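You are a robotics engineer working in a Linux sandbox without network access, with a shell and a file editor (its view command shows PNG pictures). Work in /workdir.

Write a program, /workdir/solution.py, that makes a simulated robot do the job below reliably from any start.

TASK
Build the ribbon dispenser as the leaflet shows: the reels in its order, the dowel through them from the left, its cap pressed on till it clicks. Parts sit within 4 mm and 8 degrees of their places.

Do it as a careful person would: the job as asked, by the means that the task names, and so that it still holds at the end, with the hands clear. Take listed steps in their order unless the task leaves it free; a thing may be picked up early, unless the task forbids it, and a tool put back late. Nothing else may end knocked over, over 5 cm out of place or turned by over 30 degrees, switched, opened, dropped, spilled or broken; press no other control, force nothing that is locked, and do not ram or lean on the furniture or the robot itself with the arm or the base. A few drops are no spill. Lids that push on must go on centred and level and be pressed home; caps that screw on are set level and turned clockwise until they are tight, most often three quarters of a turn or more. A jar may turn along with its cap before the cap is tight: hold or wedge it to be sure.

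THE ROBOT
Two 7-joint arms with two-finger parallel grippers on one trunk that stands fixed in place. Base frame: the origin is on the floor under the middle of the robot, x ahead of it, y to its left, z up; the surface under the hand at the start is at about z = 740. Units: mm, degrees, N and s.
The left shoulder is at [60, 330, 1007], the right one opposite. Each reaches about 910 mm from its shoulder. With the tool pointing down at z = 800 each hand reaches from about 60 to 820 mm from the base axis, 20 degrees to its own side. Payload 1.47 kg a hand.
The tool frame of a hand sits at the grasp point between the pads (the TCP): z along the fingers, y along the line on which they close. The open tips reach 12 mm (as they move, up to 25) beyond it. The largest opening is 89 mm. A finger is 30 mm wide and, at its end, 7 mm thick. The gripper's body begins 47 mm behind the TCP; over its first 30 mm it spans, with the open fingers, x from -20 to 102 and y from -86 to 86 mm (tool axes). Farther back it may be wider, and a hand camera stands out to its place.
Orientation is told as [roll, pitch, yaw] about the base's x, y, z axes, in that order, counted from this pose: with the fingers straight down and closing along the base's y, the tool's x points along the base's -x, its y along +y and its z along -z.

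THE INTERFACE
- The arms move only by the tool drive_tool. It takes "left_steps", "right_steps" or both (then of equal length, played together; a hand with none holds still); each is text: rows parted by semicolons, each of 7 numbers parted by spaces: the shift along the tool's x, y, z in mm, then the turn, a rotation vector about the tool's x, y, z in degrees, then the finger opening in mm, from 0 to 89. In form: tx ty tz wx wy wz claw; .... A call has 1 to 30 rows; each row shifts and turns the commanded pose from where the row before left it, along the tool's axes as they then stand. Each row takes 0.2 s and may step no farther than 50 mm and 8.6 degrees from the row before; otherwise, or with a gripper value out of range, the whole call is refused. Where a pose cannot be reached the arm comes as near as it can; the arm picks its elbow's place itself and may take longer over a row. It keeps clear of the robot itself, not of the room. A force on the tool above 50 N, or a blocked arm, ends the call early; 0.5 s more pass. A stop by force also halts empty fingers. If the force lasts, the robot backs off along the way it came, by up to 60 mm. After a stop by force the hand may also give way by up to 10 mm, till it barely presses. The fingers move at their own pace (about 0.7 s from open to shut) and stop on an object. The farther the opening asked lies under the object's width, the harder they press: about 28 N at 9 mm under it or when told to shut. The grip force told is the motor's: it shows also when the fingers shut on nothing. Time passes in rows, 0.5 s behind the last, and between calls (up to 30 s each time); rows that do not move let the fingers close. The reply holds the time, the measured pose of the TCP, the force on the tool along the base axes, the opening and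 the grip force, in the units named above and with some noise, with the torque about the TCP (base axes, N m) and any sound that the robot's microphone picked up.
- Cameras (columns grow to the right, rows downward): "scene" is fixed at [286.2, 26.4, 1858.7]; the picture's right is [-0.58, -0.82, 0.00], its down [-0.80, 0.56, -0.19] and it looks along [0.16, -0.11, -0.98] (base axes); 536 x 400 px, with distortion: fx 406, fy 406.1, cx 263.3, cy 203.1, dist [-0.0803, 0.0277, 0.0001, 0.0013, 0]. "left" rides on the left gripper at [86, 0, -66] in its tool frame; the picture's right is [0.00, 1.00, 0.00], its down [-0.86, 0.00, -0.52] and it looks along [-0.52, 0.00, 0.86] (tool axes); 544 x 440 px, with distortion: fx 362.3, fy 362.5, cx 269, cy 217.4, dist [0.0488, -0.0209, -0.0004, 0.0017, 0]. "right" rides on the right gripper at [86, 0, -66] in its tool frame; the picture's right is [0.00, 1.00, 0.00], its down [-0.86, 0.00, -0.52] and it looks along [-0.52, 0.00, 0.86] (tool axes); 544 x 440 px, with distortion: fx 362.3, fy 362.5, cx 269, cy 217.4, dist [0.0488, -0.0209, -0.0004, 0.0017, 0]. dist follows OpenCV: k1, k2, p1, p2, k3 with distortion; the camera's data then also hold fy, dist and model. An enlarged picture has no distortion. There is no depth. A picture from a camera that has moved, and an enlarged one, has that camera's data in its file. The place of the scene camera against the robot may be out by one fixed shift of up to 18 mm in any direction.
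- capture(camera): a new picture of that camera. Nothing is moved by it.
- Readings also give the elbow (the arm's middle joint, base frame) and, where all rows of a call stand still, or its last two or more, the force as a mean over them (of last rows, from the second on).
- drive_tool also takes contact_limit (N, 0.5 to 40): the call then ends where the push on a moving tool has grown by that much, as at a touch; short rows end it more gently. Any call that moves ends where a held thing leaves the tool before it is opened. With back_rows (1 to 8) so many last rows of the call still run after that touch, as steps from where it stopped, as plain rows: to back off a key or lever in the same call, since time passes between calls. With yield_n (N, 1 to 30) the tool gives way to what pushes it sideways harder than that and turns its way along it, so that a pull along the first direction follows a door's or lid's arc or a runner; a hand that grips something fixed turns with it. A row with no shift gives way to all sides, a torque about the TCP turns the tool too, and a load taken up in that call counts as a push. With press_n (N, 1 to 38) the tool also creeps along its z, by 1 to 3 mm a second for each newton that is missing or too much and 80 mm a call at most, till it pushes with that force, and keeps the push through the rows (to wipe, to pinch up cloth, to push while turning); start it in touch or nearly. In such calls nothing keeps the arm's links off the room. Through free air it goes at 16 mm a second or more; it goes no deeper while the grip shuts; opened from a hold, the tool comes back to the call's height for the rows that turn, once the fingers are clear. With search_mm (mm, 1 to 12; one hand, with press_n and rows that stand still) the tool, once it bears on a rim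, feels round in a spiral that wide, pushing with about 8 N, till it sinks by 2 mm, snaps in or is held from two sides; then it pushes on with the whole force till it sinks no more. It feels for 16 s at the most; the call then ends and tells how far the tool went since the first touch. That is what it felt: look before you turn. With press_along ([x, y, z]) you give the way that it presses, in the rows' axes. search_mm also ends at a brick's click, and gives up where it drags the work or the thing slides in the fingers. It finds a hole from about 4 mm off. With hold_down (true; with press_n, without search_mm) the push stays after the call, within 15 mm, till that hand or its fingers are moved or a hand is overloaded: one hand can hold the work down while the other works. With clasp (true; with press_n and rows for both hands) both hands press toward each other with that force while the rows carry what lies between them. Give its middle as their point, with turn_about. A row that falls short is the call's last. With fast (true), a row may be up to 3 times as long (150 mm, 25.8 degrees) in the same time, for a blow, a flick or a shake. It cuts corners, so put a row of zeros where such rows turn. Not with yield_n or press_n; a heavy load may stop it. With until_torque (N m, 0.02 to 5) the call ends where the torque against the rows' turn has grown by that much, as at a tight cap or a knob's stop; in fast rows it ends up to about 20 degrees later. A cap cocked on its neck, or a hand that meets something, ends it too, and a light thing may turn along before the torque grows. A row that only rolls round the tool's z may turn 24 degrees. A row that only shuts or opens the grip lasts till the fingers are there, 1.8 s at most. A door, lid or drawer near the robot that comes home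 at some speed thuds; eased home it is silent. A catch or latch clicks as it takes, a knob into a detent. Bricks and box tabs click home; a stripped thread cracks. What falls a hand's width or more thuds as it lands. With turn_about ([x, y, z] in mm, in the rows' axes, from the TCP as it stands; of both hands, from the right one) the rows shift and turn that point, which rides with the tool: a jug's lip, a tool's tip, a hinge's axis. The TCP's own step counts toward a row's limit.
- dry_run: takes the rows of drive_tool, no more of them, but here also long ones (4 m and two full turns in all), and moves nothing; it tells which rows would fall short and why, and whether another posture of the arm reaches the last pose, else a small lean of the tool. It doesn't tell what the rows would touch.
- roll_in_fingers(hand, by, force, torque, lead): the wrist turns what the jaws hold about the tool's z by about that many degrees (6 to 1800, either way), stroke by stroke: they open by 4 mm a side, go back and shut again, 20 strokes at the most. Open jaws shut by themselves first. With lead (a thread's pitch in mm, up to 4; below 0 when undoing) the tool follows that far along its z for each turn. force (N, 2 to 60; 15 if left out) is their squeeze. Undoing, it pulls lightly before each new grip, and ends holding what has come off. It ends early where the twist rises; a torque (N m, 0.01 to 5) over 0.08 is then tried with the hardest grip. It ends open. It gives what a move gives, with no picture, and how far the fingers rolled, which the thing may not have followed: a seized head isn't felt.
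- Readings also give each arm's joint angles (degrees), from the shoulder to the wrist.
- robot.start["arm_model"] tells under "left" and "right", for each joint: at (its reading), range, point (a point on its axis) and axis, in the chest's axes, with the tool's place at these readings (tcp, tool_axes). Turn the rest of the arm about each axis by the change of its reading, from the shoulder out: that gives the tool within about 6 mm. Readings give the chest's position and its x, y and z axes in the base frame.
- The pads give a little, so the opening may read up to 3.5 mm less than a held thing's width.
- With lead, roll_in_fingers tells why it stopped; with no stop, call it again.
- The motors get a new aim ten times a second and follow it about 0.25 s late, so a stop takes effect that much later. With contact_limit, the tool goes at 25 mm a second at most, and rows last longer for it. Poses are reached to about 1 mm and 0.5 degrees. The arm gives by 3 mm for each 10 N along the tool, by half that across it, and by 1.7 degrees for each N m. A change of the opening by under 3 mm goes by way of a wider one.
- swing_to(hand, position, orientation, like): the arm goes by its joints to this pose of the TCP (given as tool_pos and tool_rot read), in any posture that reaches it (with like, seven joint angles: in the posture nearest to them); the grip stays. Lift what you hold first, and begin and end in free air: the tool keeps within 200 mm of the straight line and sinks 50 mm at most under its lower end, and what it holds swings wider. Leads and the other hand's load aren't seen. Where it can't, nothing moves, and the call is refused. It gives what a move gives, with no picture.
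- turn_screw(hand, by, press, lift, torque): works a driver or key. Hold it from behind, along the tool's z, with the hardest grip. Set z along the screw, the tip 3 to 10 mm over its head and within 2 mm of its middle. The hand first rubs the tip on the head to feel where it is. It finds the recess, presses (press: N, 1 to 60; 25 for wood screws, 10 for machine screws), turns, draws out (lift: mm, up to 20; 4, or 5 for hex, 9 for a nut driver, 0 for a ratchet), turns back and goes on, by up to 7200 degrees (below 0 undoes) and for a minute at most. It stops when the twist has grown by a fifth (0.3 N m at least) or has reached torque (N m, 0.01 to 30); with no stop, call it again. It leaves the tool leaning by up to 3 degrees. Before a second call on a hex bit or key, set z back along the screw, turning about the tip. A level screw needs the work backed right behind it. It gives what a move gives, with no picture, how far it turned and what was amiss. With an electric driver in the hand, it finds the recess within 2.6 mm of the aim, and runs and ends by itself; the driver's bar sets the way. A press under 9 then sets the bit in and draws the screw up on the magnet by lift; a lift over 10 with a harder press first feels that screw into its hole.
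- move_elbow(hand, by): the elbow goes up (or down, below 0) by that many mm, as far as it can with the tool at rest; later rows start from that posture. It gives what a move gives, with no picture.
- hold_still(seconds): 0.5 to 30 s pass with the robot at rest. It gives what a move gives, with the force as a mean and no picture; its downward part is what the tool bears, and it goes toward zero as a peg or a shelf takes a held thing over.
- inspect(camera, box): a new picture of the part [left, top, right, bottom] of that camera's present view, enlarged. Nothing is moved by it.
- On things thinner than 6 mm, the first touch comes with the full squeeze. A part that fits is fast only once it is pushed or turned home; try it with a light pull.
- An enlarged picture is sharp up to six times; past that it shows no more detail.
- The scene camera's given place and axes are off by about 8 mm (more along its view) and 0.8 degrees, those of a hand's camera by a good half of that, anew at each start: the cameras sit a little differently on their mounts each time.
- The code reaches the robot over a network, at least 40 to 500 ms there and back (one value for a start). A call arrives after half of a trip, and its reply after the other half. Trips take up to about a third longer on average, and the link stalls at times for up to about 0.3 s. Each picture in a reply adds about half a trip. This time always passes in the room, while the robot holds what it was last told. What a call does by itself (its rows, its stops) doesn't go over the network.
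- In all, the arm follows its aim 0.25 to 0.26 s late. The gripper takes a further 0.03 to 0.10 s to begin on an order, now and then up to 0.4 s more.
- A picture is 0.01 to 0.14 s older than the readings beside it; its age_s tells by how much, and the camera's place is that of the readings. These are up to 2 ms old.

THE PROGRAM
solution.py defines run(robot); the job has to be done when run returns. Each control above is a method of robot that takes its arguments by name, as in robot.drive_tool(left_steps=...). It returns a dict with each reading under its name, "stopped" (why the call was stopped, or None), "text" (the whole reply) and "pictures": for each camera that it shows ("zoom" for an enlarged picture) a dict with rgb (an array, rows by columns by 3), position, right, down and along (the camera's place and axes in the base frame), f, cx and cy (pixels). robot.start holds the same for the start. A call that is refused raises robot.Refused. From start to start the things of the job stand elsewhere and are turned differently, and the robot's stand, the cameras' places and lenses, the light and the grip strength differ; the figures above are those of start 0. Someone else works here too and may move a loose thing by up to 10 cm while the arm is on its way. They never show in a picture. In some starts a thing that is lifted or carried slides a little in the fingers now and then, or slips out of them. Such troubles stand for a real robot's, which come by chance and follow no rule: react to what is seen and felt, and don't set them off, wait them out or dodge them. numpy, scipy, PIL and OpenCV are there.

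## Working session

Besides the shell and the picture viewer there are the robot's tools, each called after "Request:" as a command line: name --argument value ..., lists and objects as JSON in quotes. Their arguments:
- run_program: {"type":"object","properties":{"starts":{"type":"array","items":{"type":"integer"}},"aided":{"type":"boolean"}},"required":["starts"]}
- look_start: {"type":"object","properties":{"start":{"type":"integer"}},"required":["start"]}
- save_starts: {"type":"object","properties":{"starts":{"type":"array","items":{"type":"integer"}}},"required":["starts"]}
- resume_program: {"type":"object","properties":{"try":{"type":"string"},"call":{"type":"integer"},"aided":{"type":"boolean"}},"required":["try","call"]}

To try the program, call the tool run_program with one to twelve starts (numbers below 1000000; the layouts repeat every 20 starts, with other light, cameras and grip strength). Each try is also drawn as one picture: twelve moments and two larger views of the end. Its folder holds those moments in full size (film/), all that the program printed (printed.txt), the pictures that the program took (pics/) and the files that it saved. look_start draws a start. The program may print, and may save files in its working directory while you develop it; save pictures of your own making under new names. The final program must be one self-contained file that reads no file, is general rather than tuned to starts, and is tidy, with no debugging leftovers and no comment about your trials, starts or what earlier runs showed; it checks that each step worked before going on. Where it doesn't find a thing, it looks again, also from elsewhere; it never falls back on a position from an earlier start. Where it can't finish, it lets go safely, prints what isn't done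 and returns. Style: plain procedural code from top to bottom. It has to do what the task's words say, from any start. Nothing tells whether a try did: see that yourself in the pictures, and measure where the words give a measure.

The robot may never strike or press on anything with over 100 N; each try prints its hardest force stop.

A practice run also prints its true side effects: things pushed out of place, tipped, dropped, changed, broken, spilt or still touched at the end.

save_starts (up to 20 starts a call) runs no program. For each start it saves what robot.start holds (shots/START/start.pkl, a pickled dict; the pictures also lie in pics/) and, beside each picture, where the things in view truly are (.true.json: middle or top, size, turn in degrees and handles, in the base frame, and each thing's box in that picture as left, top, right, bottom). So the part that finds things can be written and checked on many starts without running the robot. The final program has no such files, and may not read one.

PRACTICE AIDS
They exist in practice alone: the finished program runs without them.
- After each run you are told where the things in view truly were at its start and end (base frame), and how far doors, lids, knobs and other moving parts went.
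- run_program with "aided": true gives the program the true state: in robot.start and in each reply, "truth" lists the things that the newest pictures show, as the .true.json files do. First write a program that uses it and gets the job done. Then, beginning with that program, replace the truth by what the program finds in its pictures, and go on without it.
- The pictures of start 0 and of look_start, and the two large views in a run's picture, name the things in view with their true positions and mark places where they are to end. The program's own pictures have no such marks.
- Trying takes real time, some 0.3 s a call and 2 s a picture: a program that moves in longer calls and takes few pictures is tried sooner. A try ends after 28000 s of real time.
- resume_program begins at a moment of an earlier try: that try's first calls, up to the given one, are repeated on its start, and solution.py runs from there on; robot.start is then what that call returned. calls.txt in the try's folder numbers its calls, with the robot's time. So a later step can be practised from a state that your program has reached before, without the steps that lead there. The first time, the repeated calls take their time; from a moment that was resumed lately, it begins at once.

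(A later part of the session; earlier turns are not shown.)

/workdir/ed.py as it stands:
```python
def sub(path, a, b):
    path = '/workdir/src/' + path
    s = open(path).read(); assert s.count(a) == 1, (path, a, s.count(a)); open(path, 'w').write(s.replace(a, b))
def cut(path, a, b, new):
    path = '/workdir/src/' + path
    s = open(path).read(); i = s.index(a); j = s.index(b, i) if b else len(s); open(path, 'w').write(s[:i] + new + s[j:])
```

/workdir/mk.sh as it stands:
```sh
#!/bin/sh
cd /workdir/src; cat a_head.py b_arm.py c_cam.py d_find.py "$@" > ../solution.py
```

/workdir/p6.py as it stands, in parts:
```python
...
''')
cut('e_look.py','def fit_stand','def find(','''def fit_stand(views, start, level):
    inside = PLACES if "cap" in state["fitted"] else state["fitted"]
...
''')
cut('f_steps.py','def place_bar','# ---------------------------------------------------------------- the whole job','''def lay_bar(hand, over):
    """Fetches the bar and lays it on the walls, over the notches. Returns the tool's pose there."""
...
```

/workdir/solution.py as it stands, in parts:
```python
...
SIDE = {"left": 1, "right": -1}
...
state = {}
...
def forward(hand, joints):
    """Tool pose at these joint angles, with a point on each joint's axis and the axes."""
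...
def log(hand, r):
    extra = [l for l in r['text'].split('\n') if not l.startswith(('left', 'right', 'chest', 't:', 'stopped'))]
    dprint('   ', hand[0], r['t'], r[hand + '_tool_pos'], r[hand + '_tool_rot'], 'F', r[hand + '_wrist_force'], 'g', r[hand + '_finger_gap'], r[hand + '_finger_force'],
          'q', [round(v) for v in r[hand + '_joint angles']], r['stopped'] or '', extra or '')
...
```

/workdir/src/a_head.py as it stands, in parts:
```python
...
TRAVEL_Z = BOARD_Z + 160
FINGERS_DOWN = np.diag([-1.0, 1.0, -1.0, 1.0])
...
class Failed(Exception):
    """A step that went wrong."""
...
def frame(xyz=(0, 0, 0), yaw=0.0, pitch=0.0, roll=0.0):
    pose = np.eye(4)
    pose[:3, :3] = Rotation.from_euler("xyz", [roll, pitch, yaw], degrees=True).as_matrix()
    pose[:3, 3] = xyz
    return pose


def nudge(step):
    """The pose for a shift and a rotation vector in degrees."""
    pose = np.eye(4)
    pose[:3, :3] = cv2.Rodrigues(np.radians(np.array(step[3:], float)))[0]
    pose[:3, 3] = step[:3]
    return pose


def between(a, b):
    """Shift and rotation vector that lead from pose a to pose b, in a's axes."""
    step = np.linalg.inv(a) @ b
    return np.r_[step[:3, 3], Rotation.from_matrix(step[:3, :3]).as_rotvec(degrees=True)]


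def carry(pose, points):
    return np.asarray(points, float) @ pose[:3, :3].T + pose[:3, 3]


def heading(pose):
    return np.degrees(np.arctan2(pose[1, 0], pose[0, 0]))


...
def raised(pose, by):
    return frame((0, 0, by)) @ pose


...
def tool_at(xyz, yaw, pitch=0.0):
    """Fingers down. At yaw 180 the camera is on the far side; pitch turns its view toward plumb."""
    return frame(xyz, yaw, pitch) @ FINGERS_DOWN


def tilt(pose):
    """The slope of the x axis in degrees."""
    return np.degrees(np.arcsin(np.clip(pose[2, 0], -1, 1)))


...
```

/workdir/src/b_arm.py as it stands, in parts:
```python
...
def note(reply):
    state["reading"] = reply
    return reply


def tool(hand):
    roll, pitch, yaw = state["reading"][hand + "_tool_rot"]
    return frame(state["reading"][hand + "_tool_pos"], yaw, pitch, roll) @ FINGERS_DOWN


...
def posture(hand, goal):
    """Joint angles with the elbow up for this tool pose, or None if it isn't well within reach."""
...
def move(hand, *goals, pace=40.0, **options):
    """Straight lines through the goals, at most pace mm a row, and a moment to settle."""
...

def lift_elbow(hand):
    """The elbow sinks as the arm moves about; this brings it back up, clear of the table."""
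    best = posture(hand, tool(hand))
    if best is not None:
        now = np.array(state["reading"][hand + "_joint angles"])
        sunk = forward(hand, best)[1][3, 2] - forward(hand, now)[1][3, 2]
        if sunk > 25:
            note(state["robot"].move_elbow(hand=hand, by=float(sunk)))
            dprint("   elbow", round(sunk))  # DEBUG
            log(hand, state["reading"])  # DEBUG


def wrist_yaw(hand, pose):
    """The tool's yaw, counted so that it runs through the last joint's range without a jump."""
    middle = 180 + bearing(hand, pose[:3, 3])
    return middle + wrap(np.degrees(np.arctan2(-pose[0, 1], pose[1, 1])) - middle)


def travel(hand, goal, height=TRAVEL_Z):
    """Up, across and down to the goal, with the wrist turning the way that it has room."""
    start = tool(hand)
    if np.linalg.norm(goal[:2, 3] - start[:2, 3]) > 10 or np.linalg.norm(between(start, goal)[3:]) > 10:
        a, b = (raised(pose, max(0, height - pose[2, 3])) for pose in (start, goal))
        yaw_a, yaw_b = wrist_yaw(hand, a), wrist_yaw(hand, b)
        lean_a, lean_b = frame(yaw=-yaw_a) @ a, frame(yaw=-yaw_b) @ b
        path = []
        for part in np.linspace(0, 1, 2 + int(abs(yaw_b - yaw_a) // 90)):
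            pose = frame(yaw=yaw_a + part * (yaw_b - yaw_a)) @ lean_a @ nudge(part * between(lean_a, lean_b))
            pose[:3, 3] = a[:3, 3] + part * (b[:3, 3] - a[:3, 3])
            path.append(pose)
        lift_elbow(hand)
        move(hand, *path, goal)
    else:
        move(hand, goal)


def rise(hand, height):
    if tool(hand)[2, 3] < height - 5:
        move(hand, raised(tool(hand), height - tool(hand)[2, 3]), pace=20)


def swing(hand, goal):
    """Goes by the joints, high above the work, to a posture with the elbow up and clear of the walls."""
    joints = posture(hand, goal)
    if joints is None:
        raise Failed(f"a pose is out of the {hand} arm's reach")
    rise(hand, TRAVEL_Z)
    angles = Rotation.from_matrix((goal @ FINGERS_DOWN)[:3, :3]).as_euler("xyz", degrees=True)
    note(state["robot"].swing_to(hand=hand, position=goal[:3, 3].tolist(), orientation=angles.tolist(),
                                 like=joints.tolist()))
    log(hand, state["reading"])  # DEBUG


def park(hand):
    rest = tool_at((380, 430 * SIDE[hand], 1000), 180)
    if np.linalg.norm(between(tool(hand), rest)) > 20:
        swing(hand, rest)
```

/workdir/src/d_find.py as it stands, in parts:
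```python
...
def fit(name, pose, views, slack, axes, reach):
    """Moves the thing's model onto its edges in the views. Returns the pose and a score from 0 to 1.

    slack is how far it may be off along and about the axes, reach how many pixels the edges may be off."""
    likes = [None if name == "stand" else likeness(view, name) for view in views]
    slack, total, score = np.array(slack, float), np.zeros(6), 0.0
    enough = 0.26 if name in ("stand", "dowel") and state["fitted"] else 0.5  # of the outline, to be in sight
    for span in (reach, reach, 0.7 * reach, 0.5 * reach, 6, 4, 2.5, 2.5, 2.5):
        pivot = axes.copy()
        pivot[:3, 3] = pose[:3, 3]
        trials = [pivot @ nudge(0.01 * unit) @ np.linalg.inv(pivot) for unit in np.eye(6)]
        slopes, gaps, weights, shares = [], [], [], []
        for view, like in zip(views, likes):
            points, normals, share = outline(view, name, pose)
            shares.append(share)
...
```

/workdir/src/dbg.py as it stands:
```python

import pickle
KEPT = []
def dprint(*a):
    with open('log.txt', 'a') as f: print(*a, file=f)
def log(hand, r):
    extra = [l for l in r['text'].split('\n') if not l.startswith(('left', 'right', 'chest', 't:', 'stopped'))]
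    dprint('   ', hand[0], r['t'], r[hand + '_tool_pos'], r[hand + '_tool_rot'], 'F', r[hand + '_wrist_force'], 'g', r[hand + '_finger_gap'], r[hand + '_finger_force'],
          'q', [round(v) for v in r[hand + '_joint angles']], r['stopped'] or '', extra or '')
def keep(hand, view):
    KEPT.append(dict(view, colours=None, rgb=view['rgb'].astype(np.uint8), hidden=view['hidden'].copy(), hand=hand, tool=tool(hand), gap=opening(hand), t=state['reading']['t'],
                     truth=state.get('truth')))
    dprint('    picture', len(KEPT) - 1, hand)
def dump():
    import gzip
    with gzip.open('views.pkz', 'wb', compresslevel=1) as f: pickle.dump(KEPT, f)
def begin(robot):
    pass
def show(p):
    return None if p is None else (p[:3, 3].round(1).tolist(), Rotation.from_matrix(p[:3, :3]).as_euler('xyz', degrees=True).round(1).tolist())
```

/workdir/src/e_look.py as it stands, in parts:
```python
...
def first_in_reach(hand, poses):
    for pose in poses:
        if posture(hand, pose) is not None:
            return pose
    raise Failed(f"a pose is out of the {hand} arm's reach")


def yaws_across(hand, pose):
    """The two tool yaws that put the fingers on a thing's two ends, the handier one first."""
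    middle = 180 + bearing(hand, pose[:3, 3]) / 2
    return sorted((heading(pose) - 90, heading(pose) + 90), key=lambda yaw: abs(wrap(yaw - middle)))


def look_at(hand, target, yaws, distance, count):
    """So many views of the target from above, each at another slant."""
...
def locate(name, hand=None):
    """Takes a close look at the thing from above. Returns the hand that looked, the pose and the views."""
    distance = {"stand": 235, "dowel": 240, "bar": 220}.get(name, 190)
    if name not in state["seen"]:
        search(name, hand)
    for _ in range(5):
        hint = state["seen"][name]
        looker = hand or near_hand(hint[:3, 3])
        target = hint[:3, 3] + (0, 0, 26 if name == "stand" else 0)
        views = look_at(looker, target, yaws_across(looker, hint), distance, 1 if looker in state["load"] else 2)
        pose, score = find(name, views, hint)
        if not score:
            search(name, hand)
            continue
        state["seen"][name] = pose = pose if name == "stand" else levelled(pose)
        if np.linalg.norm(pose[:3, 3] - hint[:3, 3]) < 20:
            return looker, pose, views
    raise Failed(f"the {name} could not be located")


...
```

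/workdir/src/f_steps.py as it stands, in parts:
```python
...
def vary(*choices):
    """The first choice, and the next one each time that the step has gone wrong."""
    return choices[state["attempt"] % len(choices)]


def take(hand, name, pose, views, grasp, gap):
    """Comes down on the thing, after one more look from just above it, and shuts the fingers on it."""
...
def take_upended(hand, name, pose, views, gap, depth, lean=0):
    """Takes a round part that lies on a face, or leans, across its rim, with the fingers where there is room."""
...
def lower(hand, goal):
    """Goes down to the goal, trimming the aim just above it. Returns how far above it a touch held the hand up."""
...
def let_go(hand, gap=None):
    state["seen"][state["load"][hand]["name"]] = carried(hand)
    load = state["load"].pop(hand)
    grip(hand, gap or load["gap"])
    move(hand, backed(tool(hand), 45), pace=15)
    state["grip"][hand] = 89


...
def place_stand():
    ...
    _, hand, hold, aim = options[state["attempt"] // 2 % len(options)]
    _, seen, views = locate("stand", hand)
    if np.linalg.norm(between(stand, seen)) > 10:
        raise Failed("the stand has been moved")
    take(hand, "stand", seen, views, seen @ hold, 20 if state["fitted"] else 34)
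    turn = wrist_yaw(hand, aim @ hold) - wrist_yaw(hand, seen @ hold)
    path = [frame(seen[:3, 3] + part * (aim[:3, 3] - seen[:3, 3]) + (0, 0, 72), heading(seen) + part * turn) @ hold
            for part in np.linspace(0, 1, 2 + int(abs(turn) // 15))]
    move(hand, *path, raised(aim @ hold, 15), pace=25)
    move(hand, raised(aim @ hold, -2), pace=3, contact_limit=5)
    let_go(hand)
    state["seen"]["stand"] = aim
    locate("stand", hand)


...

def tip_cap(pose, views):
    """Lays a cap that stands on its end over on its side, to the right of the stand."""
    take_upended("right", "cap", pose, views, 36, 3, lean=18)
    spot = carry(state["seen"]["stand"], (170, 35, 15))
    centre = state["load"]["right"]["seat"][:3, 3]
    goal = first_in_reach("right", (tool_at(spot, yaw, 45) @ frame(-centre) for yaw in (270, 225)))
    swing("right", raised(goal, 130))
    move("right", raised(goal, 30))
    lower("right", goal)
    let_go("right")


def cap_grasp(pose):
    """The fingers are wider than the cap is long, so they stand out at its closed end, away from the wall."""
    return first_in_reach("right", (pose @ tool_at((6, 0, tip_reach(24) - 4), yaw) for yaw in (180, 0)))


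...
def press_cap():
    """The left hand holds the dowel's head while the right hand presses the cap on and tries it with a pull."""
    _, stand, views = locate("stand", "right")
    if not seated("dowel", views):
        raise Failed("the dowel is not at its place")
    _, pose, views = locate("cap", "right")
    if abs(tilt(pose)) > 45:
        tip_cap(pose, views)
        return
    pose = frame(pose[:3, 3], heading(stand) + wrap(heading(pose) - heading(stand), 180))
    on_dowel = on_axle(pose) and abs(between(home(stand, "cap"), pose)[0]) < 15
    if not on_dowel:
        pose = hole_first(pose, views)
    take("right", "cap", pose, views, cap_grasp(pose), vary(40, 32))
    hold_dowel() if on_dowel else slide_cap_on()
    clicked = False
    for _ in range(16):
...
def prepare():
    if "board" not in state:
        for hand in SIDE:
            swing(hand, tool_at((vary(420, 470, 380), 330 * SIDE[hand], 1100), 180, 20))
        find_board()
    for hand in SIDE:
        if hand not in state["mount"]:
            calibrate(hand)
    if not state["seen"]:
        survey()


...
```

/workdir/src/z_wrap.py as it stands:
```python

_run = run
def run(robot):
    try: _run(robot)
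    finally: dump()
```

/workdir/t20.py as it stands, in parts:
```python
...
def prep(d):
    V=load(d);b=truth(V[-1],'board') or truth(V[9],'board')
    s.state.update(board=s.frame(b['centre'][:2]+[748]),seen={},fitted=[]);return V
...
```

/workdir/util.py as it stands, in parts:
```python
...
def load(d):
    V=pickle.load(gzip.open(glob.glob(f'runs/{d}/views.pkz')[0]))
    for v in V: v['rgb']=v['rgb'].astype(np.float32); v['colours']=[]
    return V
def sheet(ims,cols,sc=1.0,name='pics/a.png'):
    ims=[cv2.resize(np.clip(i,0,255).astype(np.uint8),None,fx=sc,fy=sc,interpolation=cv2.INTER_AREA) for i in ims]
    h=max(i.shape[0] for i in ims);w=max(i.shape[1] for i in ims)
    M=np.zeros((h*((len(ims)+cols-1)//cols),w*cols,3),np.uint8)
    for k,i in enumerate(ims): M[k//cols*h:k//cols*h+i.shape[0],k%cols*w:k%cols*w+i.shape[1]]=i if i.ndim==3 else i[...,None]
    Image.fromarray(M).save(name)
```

```bash
cd /workdir && echo == 4;  grep -B7 -A4 "TROUBLE.*blocked" runs/020_start4/log.txt | cut -c1-170; sed -n '/INJECT cap/,/INJECT lay/p' runs/020_start4/log.txt | grep -E "cap|hole" | cut -c1-120; grep -B4 "TROUBLE.*cap slipped" runs/020_start4/log.txt | tail -5 | cut -c1-150; echo == 6; sed -n '/INJECT cap/,/INJECT lay/p' runs/020_start6/log.txt | grep -E "cap|hole|^on|press|pull|seated dowel" | cut -c1-120 | awk '/press|pull/{printf "%s;", $2 "/" $3; next} {print}'; for r in 6 4 13; do echo == bar $r; sed -n '/INJECT lay/,$p' runs/020_start$r/log.txt | grep -E "bar|INJ" | cut -c1-110 | head -12; done
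```

```text
== 4
    r 504.8 [528.0, -1.0, 917.6] [0.0, 20.1, -179.8] F [0.1, -0.1, -0.3] g 88.5 0.0 q [-18, 26, 63, 112, -49, 50, 71]  
    picture 68 right
find stand hint 0.99 ([581.4, -0.5, 748.0], [0.0, 0.0, -89.8])
seated dowel 1.0 [-1.1  0.4  0.   0.   0.  -0. ]
    r 509.4 [549.8, -243.9, 873.6] [-0.1, 0.0, -89.1] F [0.3, 0.1, 0.4] g 88.5 0.1 q [-60, 48, 84, 115, -52, 69, -45]  ['the right forearm leant on something, up to 29 N'
    picture 69 right
    r 511.6 [550.3, -238.1, 876.6] [0.6, 0.8, -88.0] F [-0.2, -0.2, -0.9] g 88.5 0.1 q [-60, 45, 82, 116, -50, 66, -48] stopped in row 2 (right hand): the arm was blocked
TROUBLE 511.6 the right arm was stopped: stopped in row 2 (right hand): the arm was blocked (forearm on something outside); the commanded pose is now the measured one
   elbow 76
    r 513.3 [550.5, -238.5, 876.7] [0.6, 0.8, -88.0] F [1.0, 0.1, -0.9] g 88.5 0.0 q [-31, 15, 44, 119, -13, 50, -72]  ['hardest press of base, trunk or arm so far: 52 N'
    r 517.3 [580.1, 0.2, 926.9] [0.1, -0.2, -179.7] F [-1.4, -1.3, 0.2] g 88.5 0.0 q [11, 34, 30, 81, -17, 70, 42]  ['hardest press of base, trunk or arm so far: 52 N', '
    picture 70 right
INJECT cap 0.4 25 (0, 65, 0)
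TROUBLE 552.6 the cap slipped out of the fingers
find cap anyhow 0.86 ([567.5, -199.5, 758.6], [89.4, 88.4, 165.2])
again cap 0.97 [ 0.1  0.2 -0.  -0.  -0.1 -1.2] ([567.8, -199.6, 758.6], [-62.5, -89.6, -32.3])
find cap hint 0.95 ([618.7, -176.0, 760.9], [1.2, -6.7, -88.4])
hole 0.013
again cap 0.0 [-0.  -0.1 -0.1 -0.   0.4  0.1] ([618.7, -175.1, 760.8], [-0.0, 1.0, -88.9])
TROUBLE 622.2 the cap is no longer where it was seen
find cap laid out 1.0 ([625.3, -124.9, 760.6], [-1.2, -0.9, 89.9])
find cap hint 1.0 ([625.7, -124.9, 759.7], [-0.0, -1.1, 89.8])
hole 0.043
again cap 1.0 [-0.   0.  -0.  -0.   0.2  0.1] ([625.6, -124.9, 759.8], [0.0, 1.0, -90.1])
TROUBLE 664.4 the cap slipped out of the fingers
find cap anyhow 0.82 ([590.4, -110.6, 758.7], [115.4, 88.1, 147.5])
find cap hint 0.93 ([590.4, -110.2, 758.3], [1.4, 88.8, 147.3])
again cap 0.0 [ 0.1  0.  -0.   0.  -0.1 -0.2] ([590.4, -110.2, 758.4], [-35.0, -89.0, -37.7])
TROUBLE 696.7 the cap is no longer where it was seen
find cap hint 0.87 ([590.1, -110.6, 757.3], [55.4, 86.1, -157.8])
again cap 0.99 [ 1.  -0.1 -0.   0.1  0.5  1.8] ([590.3, -110.5, 758.3], [95.3, -88.0, 26.9])
find cap hint 0.98 ([611.0, -176.8, 759.8], [1.5, -6.7, -88.8])
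hole 0.04
again cap 1.0 [-0.  -0.1  0.  -0.   0.3 -0. ] ([610.8, -176.1, 759.7], [-0.0, 0.4, -90.0])
held cap 0.96 [ 0.4  0.2 -0.8  0.  -0.1 -0. ]
seated cap 1.0 [-0.9  0.4  0.   0.   0.  -0. ]
    r 659.3 [625.1, -130.5, 779.8] [0.1, -1.0, 89.5] F [-0.3, 0.2, -0.7] g 31.6 0.0 q [46, 43, -33, 94, 30, 51, 91]  ['hardest press of base, trunk or
    r 660.5 [625.2, -130.5, 779.8] [0.1, -1.0, 89.5] F [-0.4, -0.1, 0.2] g 24.2 28.0 q [46, 43, -33, 94, 30, 51, 91]  ['hardest press of base, trunk o
    r 662.2 [624.9, -130.9, 804.8] [0.1, -1.0, 89.5] F [-0.3, 0.9, -0.4] g 24.2 28.1 q [47, 41, -34, 94, 29, 54, 92]  ['hardest press of base, trunk o
    r 664.4 [589.8, -135.9, 802.1] [-0.1, 0.2, 90.4] F [-0.7, 0.0, -0.3] g 12.8 25.1 q [51, 35, -35, 104, 26, 49, 93]  ['hardest press of base, trunk 
TROUBLE 664.4 the cap slipped out of the fingers
== 6
INJECT cap 0.5 25 (0, 0, 0)
TROUBLE 633.8 the cap slipped out of the fingers
seated dowel 1.0 [-0.3  0.2  0.   0.   0.  -0. ]
seated dowel 1.0 [-0.6  0.1  0.   0.   0.   0. ]
find cap laid out 0.9 ([556.0, -237.7, 763.4], [-1.1, -21.9, 117.2])
find cap hint 1.0 ([556.3, -237.9, 763.0], [0.6, -31.7, 114.5])
hole 0.266
again cap 0.59 [ 1.3 -0.  -2.5  0.2  0.1  0.4] ([556.1, -237.5, 761.8], [0.2, -0.3, 114.7])
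held cap 0.86 [-10.6   0.   10.   -0.    0.7  -0. ]
on [ 2.3  0.3 -0.7  0.1  0.1  0.1]
1.4/False;4.2/False;6.1/False;8.0/False;10.7/False;11.5/False;10.6/False;13.8/False;15.2/False;17.2/False;18.2/False;18.7/False;20.4/False;18.4/-0.0;16.1/0.1;13.8/0.5;10.7/0.6;9.4/0.6;6.3/0.6;3.0/0.6;2.4/1.1;0.4/4.4;-0.2/8.7;TROUBLE 784.1 the cap didn't click home
seated dowel 1.0 [-1.7  0.2  0.   0.   0.   0. ]
seated dowel 1.0 [-1.8  0.1  0.   0.   0.   0. ]
find cap anyhow 0.86 ([554.0, -231.9, 758.5], [125.0, 88.0, -159.9])
again cap 0.97 [0.7 0.  0.  0.  0.2 0.1] ([554.0, -231.9, 759.2], [-177.3, -88.1, 17.4])
seated dowel 1.0 [-1.7  0.2  0.   0.   0.   0. ]
find cap hint 0.99 ([617.1, -220.4, 760.2], [-0.6, -6.9, -88.2])
hole 0.342
again cap 1.0 [ 0.  -0.  -0.3  0.  -0.9  0.2] ([617.1, -219.6, 760.1], [0.0, -1.3, 91.3])
held cap 0.98 [ 0.4  0.2  0.1 -0.   0.2  0. ]
on [ 3.4  1.1 -1.2 -0.2  0.   0.1]
1.1/False;4.3/False;6.3/False;8.9/False;10.9/True;13.4/True;10.3/-0.1;8.0/-0.0;5.8/0.0;3.1/0.2;1.3/0.1;-2.9/0.4;seated cap 1.0 [-1.2  0.2  0.   0.   0.  -0. ]
== bar 6
INJECT lay [(3, -5, 0)]
again bar 0.99 [ 0.2 -0.3  0.6 -0.   0.1  0. ] ([492.2, -62.1, 761.3], [-0.0, 0.2, 89.7])
held bar 0.96 [ 0.1 -1.   0.6 -0.  -0.3 -0. ]
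seated bar 0.99 [ 2.8 -4.3 12.4 -0.  -0.2 -0. ]
seated bar 0.98 [-1.   0.1 -0.  -0.  -0.   0.2]
== bar 4
INJECT lay [(2, 3.5, 0)]
again bar 0.98 [ 0.  -0.2  0.4 -0.  -0.1 -0. ] ([490.0, -5.6, 761.5], [-0.0, -0.1, 89.9])
held bar 0.72 [-0.1 -0.2  0.   0.  -0.4 -0. ]
seated bar 0.99 [ 2.5  3.1 12.1  0.   0.3  0.7]
seated bar 0.99 [-1.1 -0.   0.3 -0.   0.2 -0.2]
== bar 13
INJECT lay [(-3.5, 0, 0)]
again bar 0.98 [-0.2 -0.   0.1 -0.  -0.  -0. ] ([343.1, -100.7, 761.0], [-0.0, -0.2, 90.5])
held bar 0.68 [-0.2 -0.6  0.   0.  -0.3 -0. ]
seated bar 0.99 [ -5.2  -0.1 -10.7   0.1  15.9  -0.2]
find bar hint 0.95 ([400.8, -78.4, 782.4], [2.5, 16.4, -88.8])
again bar 0.99 [-0.   0.   0.1 -0.  -0.3  0.1] ([400.8, -78.4, 782.5], [0.0, 16.0, -88.7])
held bar 0.33 [ 2.2  0.  -0.1  0.  -0.   0. ]
TROUBLE 849.4 the bar can't be made out in the fingers
seated bar 0.99 [ -5.2  -0.1 -11.1   0.1  15.5   0.1]
find bar hint 0.95 ([400.5, -76.4, 781.4], [-0.2, 16.2, -88.7])
again bar 0.98 [ 0.1  0.2  0.6 -0.  -0.   0.1] ([400.7, -76.6, 781.9], [0.0, 16.2, -88.7])
held bar 0.34 [ 0.3  0.1 -0.   0.   0.1  0. ]
```

```bash
cd /workdir && grep -l -E "leant|hardest press|blocked" runs/*/log.txt; cat > t24.py <<'E'
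import solution as s,pickle,glob,re,numpy as np
def side(h,q):
    p,pts,_=s.forward(h,np.array(q,float));sh=pts[1];w=pts[5]-sh;n=np.array([-w[1],w[0],0]);n/=np.linalg.norm(n)
    return round(float((pts[3]-sh)@n*s.SIDE[h])),round(pts[3][2]),round(pts[3][1])
for d in ('020_start4','020_start6','014_start3'):
    n=int(d.split('start')[1]);st=pickle.load(open(f'shots/{n}/start.pkl','rb'));s.state.update(arms=st['arm_model'],chest=np.array(st['chest position']))
    last={};flag=None;out=[];seq=[]
    for l in open(f'runs/{d}/log.txt'):
        if 'elbow' in l and len(l)<20: flag=int(l.split()[1]);continue
        m=re.match(r'    ([lr]) ([\d.]+) (\[.*?\]) (\[.*?\]) .* q (\[.*?\])',l)
        if m:
            h={'l':'left','r':'right'}[m[1]];v=side(h,eval(m[5]))
            if flag: out.append(f"{m[1]}{flag}:{last[h][:2]}->{v[:2]}")
            flag=None
            if h=='right' and d=='020_start4' and 425<float(m[2])<512 and (h not in last or abs(v[0]-last[h][0])>8): seq.append((m[2],eval(m[3]),eval(m[4]),v))
            last[h]=v
    print(d,*out)
    for x in seq: print(*x)
E
python t24.py
```

```text
runs/008_start8/log.txt
runs/019_start4/log.txt
runs/020_start4/log.txt
020_start4 r26:(55, 1135)->(55, 1135) r76:(168, 1209)->(45, 1280)
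452.9 [490.4, 90.7, 899.7] [-0.1, 35.1, -179.8] (86, 1251, -274)
455.7 [580.3, 109.4, 927.6] [-0.1, 0.2, -179.8] (55, 1135, -208)
459.7 [525.2, 40.3, 916.7] [0.0, 19.9, 179.7] (91, 1250, -306)
465.0 [589.5, -107.2, 839.6] [-0.1, 0.0, 90.5] (78, 1225, -337)
497.9 [580.1, 0.9, 928.0] [0.1, -0.1, -179.9] (97, 1195, -309)
509.4 [549.8, -243.9, 873.6] [-0.1, 0.0, -89.1] (177, 1199, -496)
511.6 [550.3, -238.1, 876.6] [0.6, 0.8, -88.0] (168, 1209, -488)
020_start6 r35:(76, 1160)->(39, 1186)
014_start3 l39:(163, 1253)->(63, 1285) r81:(215, 1213)->(63, 1287) l55:(189, 1236)->(63, 1287)
```

```bash
cd /workdir && python - <<'E'
from ed import *
cut('b_arm.py','def lift_elbow','def wrist_yaw','''def rise(hand, height):
    if tool(hand)[2, 3] < height - 5:
        move(hand, raised(tool(hand), height - tool(hand)[2, 3]), pace=20)


def swing(hand, goal):
    """Goes by the joints, high above the work, to a posture with the elbow up. Tells whether it could."""
    joints = posture(hand, goal)
    if joints is None:
        return False
    rise(hand, TRAVEL_Z)
    angles = Rotation.from_matrix((goal @ FINGERS_DOWN)[:3, :3]).as_euler("xyz", degrees=True)
    try:
        note(state["robot"].swing_to(hand=hand, position=goal[:3, 3].tolist(), orientation=angles.tolist(),
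                                     like=joints.tolist()))
    except state["robot"].Refused as refusal:  # DEBUG
        dprint("REFUSED", refusal)  # DEBUG
        return False  # DEBUG
    except state["robot"].Refused:
        return False
    dprint("   swing")  # DEBUG
    log(hand, state["reading"])  # DEBUG
    return True


def lift_elbow(hand):
    """The elbow drifts out and down as the tool turns; this brings it back, clear of the table and the wall."""
    best = posture(hand, tool(hand))
    if best is not None:
        drift = forward(hand, np.array(state["reading"][hand + "_joint angles"]))[1][3] - forward(hand, best)[1][3]
        if np.linalg.norm(drift) > 85 and drift[2] < -5:
            note(state["robot"].move_elbow(hand=hand, by=float(15 - drift[2])))
            dprint("   elbow", round(drift[2]))  # DEBUG
            log(hand, state["reading"])  # DEBUG


def follow(hand, path, pace=40.0):
    """Goes through the poses in stretches, minding the elbow between them."""
    for first in range(0, len(path), 3):
        lift_elbow(hand)
        move(hand, *path[first:first + 3], pace=pace)


''')
cut('b_arm.py','def travel(',None,'''def travel(hand, goal, height=TRAVEL_Z):
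    """Up, across and down to the goal. An empty hand swings over; a load goes straight, as the wrist has room."""
    start = tool(hand)
    distance, turn = np.linalg.norm(goal[:2, 3] - start[:2, 3]), np.linalg.norm(between(start, goal)[3:])
    far = (distance > 130 or turn > 40) and hand not in state["load"]
    if (far and swing(hand, raised(goal, max(0, TRAVEL_Z - goal[2, 3])))) or (distance < 10 and turn < 10):
        move(hand, goal)
        return
    a, b = (raised(pose, max(0, height - pose[2, 3])) for pose in (start, goal))
    yaw_a, yaw_b = wrist_yaw(hand, a), wrist_yaw(hand, b)
    lean_a, lean_b = frame(yaw=-yaw_a) @ a, frame(yaw=-yaw_b) @ b
    path = []
    for part in np.linspace(0, 1, 2 + int(abs(yaw_b - yaw_a) // 15)):
        pose = frame(yaw=yaw_a + part * (yaw_b - yaw_a)) @ lean_a @ nudge(part * between(lean_a, lean_b))
        pose[:3, 3] = a[:3, 3] + part * (b[:3, 3] - a[:3, 3])
        path.append(pose)
    follow(hand, path + [goal])


def park(hand):
    rest = tool_at((380, 430 * SIDE[hand], 1000), 180)
    if np.linalg.norm(between(tool(hand), rest)) > 20:
        travel(hand, rest)
''')
sub('f_steps.py','    move(hand, *path, raised(aim @ hold, 15), pace=25)\n','    follow(hand, path + [raised(aim @ hold, 15)], pace=25)\n')
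sub('f_steps.py','''            swing(hand, tool_at((vary(420, 470, 380), 330 * SIDE[hand], 1100), 180, 20))
''','''            if not swing(hand, tool_at((vary(420, 470, 380), 330 * SIDE[hand], 1100), 180, 20)):
                raise Failed(f"the {hand} arm can't get to its first pose")
''')
cut('f_steps.py','def tip_cap','def cap_grasp','''def lay_cap(pose, views):
    """Lays a cap that leans, or stands on its end, on its side to the right of the stand."""
    upended = abs(tilt(pose)) > 45
    if upended:
        take_upended("right", "cap", pose, views, 36, 3, lean=18)
    else:
        grasps = (tool_at(raised(pose, 22)[:3, 3], heading(pose) + yaw) for yaw in vary((0, 180), (180, 0)))
        take("right", "cap", pose, views, first_in_reach("right", grasps), 34)
    spot = carry(state["seen"]["stand"], (170, 35, 15))
    centre = state["load"]["right"]["seat"][:3, 3]
    aims = [tool_at(spot, yaw, 45) for yaw in (225, 270)] if upended else [tool_at(spot, 90)]
    above = first_in_reach("right", (raised(aim @ frame(-centre), 130) for aim in aims))
    if not swing("right", above):
        raise Failed("the cap can't be brought to a free place")
    move("right", raised(above, -100))
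    lower("right", raised(above, -130))
    let_go("right")


''')
sub('f_steps.py','''    if abs(tilt(pose)) > 45:
        tip_cap(pose, views)
''','''    if abs(tilt(pose)) > 12:
        lay_cap(pose, views)
''')
sub('d_find.py','enough = 0.26 if name in ("stand", "dowel") and state["fitted"] else 0.5','enough = 0.26 if name in ("stand", "dowel", "bar") and state["fitted"] else 0.5')
sub('e_look.py','''        views = look_at(looker, target, yaws_across(looker, hint), distance, 1 if looker in state["load"] else 2)
''','''        yaws = [180] if name == "cap" else yaws_across(looker, hint)
        views = look_at(looker, target, yaws, distance, 1 if looker in state["load"] else 2)
''')
E
./mk.sh e_look.py dbg.py f_steps.py z_wrap.py; grep -B1 "held bar 0.33" runs/020_start13/log.txt; cat > t24.py <<'E'
from t20 import *
V=prep('020_start13');L=open('runs/020_start13/log.txt').read()
ks=[int(k) for k in re.findall(r'picture (\d+) \w+\nheld bar',L)][:2]
W=load('020_start6');L=open('runs/020_start6/log.txt').read()
k=int(re.findall(r'picture (\d+) \w+\nheld cap',L)[0])
sheet([V[k]['rgb'] for k in ks]+[W[k-1]['rgb'],W[k]['rgb']],4,0.75)
E
rm -f pics/a.png; python t24.py
```

```text
    picture 111 right
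held bar 0.33 [ 2.2  0.  -0.1  0.  -0.   0. ]
```

View /workdir/pics/a.png

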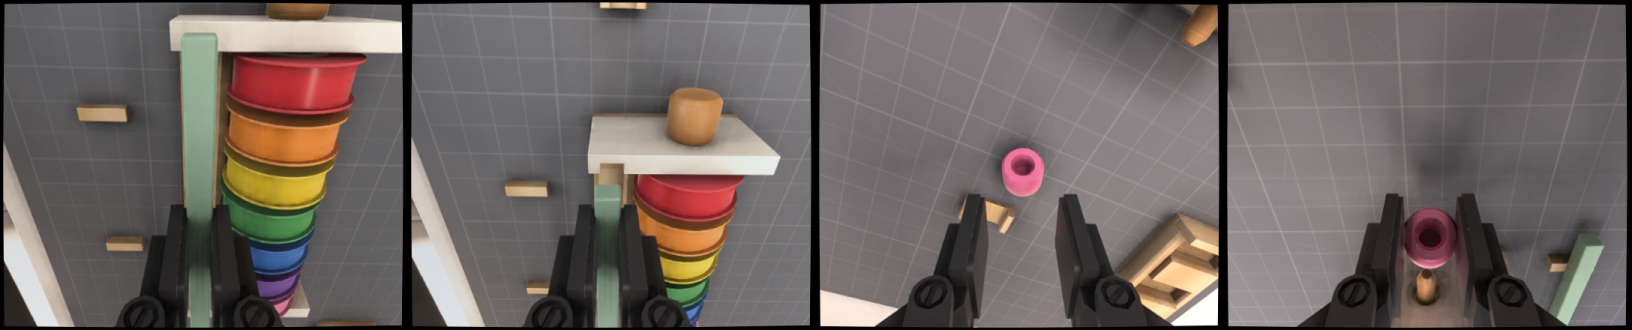

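Request:
run_program --starts '[24,28,32,26]' --aided true

```text
start 24: the program ran to its end; ended at 892 s after 459 calls; force stops 0; side effects: none; picture: runs/021_start24/film.png
truly, at the start (base frame, mm): ribbon stand middle [592.0, -76.0, 774.0], turned -91.0 degrees; red satin reel middle [708.0, 284.0, 781.0], turned 179.0 degrees; orange satin reel middle [703.0, -238.0, 781.0], turned 179.0 degrees; yellow satin reel middle [707.0, 194.0, 781.0], turned 179.0 degrees; green satin reel middle [708.0, 329.0, 781.0], turned 179.0 degrees; blue satin reel middle [702.0, -283.0, 781.0], turned 179.0 degrees; purple satin reel middle [703.0, -193.0, 781.0], turned 179.0 degrees; pink satin reel middle [707.0, 239.0, 781.0], turned 179.0 degrees; long dowel middle [552.0, 236.0, 765.0], turned -86.0 degrees; guide bar middle [490.0, -6.0, 761.0], turned -91.0 degrees; dowel cap middle [548.0, -227.0, 764.0], turned -91.0 degrees; grey project board middle [595.0, 13.0, 757.0], turned -91.0 degrees
truly, at the end (base frame, mm): ribbon stand middle [586.0, -4.0, 774.0], turned -89.0 degrees; red satin reel middle [594.0, 66.0, 782.0], turned -179.0 degrees; orange satin reel middle [594.0, 42.0, 782.0], turned -179.0 degrees; yellow satin reel middle [595.0, 20.0, 782.0], turned -179.0 degrees; green satin reel middle [594.0, -5.0, 782.0], turned -179.0 degrees; blue satin reel middle [596.0, -28.0, 781.0], turned -179.0 degrees; purple satin reel middle [594.0, -52.0, 782.0], turned -179.0 degrees; pink satin reel middle [596.0, -75.0, 782.0], turned -179.0 degrees; long dowel middle [594.0, 0.0, 781.0], turned 1.0 degrees; guide bar middle [554.0, -4.0, 793.0], turned -89.0 degrees; dowel cap middle [595.0, -106.0, 781.0], turned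 1.0 degrees
The dispenser is built.

start 28: the program ran to its end; ended at 711 s after 440 calls; force stops 0; side effects: none; picture: runs/021_start28/film.png
truly, at the start (base frame, mm): ribbon stand middle [540.0, -34.0, 774.0], turned 91.0 degrees; red satin reel middle [651.0, 261.0, 781.0], turned -176.0 degrees; orange satin reel middle [651.0, -261.0, 781.0], turned -176.0 degrees; yellow satin reel middle [651.0, 171.0, 781.0], turned -176.0 degrees; green satin reel middle [651.0, 306.0, 781.0], turned -176.0 degrees; blue satin reel middle [651.0, -306.0, 781.0], turned -176.0 degrees; purple satin reel middle [651.0, -216.0, 781.0], turned -176.0 degrees; pink satin reel middle [651.0, 216.0, 781.0], turned -176.0 degrees; long dowel middle [496.0, 212.0, 765.0], turned -86.0 degrees; guide bar middle [436.0, -31.0, 761.0], turned -90.0 degrees; dowel cap middle [496.0, -252.0, 764.0], turned -90.0 degrees; grey project board middle [541.0, -11.0, 757.0], turned -90.0 degrees
truly, at the end (base frame, mm): ribbon stand middle [527.0, -5.0, 774.0], turned -90.0 degrees; red satin reel middle [535.0, 64.0, 781.0], turned 180.0 degrees; orange satin reel middle [534.0, 41.0, 782.0], turned -180.0 degrees; yellow satin reel middle [536.0, 19.0, 782.0], turned -179.0 degrees; green satin reel middle [536.0, -5.0, 782.0], turned -180.0 degrees; blue satin reel middle [533.0, -28.0, 782.0], turned -180.0 degrees; purple satin reel middle [536.0, -52.0, 782.0], turned 180.0 degrees; pink satin reel middle [536.0, -76.0, 782.0], turned 180.0 degrees; long dowel middle [534.0, -1.0, 781.0], turned -11.0 degrees; guide bar middle [495.0, -5.0, 793.0], turned -90.0 degrees
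The dispenser is built.

start 32: the program ran to its end; ended at 762 s after 508 calls; force stops 0; side effects: none; picture: runs/021_start32/film.png
truly, at the start (base frame, mm): ribbon stand middle [495.0, -106.0, 774.0], turned -171.0 degrees; red satin reel middle [557.0, 272.0, 781.0], turned 179.0 degrees; orange satin reel middle [556.0, -251.0, 781.0], turned 179.0 degrees; yellow satin reel middle [557.0, 182.0, 781.0], turned 179.0 degrees; green satin reel middle [557.0, 317.0, 781.0], turned 179.0 degrees; blue satin reel middle [556.0, -296.0, 781.0], turned 179.0 degrees; purple satin reel middle [556.0, -206.0, 781.0], turned 179.0 degrees; pink satin reel middle [557.0, 227.0, 781.0], turned 179.0 degrees; long dowel middle [402.0, 222.0, 765.0], turned -86.0 degrees; guide bar middle [341.0, -20.0, 761.0], turned -90.0 degrees; dowel cap middle [401.0, -241.0, 764.0], turned -90.0 degrees; grey project board middle [447.0, 0.0, 757.0], turned -90.0 degrees
truly, at the end (base frame, mm): ribbon stand middle [434.0, -2.0, 774.0], turned -89.0 degrees; red satin reel middle [442.0, 68.0, 781.0], turned -179.0 degrees; orange satin reel middle [441.0, 44.0, 782.0], turned -179.0 degrees; yellow satin reel middle [443.0, 21.0, 781.0], turned -179.0 degrees; green satin reel middle [443.0, -3.0, 781.0], turned -179.0 degrees; blue satin reel middle [444.0, -26.0, 781.0], turned -179.0 degrees; purple satin reel middle [442.0, -49.0, 782.0], turned -178.0 degrees; pink satin reel middle [445.0, -74.0, 781.0], turned -179.0 degrees; long dowel middle [441.0, 2.0, 781.0], turned -179.0 degrees; guide bar middle [403.0, -2.0, 793.0], turned -89.0 degrees; dowel cap middle [443.0, -105.0, 781.0], turned 1.0 degrees
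Trouble: the cap didn't click home
The dispenser is built.

start 26: the program ran to its end; ended at 1047 s after 661 calls; force stops 0; side effects: none; picture: runs/021_start26/film.png
truly, at the start (base frame, mm): ribbon stand middle [682.0, -158.0, 774.0], turned 4.0 degrees; red satin reel middle [707.0, 230.0, 781.0], turned 179.0 degrees; orange satin reel middle [705.0, -293.0, 781.0], turned 179.0 degrees; yellow satin reel middle [707.0, 140.0, 781.0], turned 179.0 degrees; green satin reel middle [707.0, 275.0, 781.0], turned 179.0 degrees; blue satin reel middle [705.0, -338.0, 781.0], turned 179.0 degrees; purple satin reel middle [706.0, -248.0, 781.0], turned 179.0 degrees; pink satin reel middle [707.0, 185.0, 781.0], turned 179.0 degrees; long dowel middle [552.0, 181.0, 765.0], turned -86.0 degrees; guide bar middle [491.0, -62.0, 761.0], turned -90.0 degrees; dowel cap middle [551.0, -283.0, 764.0], turned -90.0 degrees
truly, at the end (base frame, mm): ribbon stand middle [584.0, -31.0, 774.0], turned -90.0 degrees; red satin reel middle [593.0, 38.0, 782.0], turned 180.0 degrees; orange satin reel middle [593.0, 15.0, 781.0], turned 180.0 degrees; yellow satin reel middle [592.0, -9.0, 781.0], turned 180.0 degrees; green satin reel middle [592.0, -31.0, 782.0], turned -179.0 degrees; blue satin reel middle [592.0, -55.0, 782.0], turned 180.0 degrees; purple satin reel middle [590.0, -78.0, 782.0], turned -178.0 degrees; pink satin reel middle [591.0, -103.0, 782.0], turned 180.0 degrees; long dowel middle [591.0, -26.0, 781.0], turned 0.0 degrees; guide bar middle [491.0, -62.0, 761.0], turned -90.0 degrees; dowel cap middle [551.0, -276.0, 764.0], turned -90.0 degrees
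Trouble: the cap can't be made out in the fingers
Trouble: the cap can't be made out in the fingers
Trouble: the cap can't be made out in the fingers
Trouble: the cap can't be made out in the fingers
Trouble: the cap can't be made out in the fingers
Trouble: the cap can't be made out in the fingers
Not done: cap, bar
```

```bash
cd /workdir; ls runs | tail -8; cat lg.sh; wc -l src/*.py; ls runs/021_start26; grep -nE "leant|hardest press|blocked|REFUSED" runs/021_start*/printed.txt | head -30
```

```text
019_start7
020_start13
020_start4
020_start6
021_start24
021_start26
021_start28
021_start32
#!/bin/sh
# usage: lg.sh run from-pattern nlines
awk -v p="$2" '$0~p{f=1} f' runs/$1/log.txt | head -$3 | sed -e 's/stopped in row.*/STOP/' -e 's/ q \[[^]]*\]//' -e 's/^ *//' -e 's/, /,/g' | cut -c1-150
  106 src/a_head.py
  184 src/b_arm.py
  115 src/c_cam.py
   23 src/collect.py
  214 src/d_find.py
   20 src/dbg.py
  242 src/e_look.py
  560 src/f_steps.py
   17 src/x_bar.py
   24 src/z_inj.py
   16 src/z_plan.py
    5 src/z_wrap.py
 1526 total
calls.txt
film
film.png
log.txt
pics
printed.txt
solution.py
views.pkz
```

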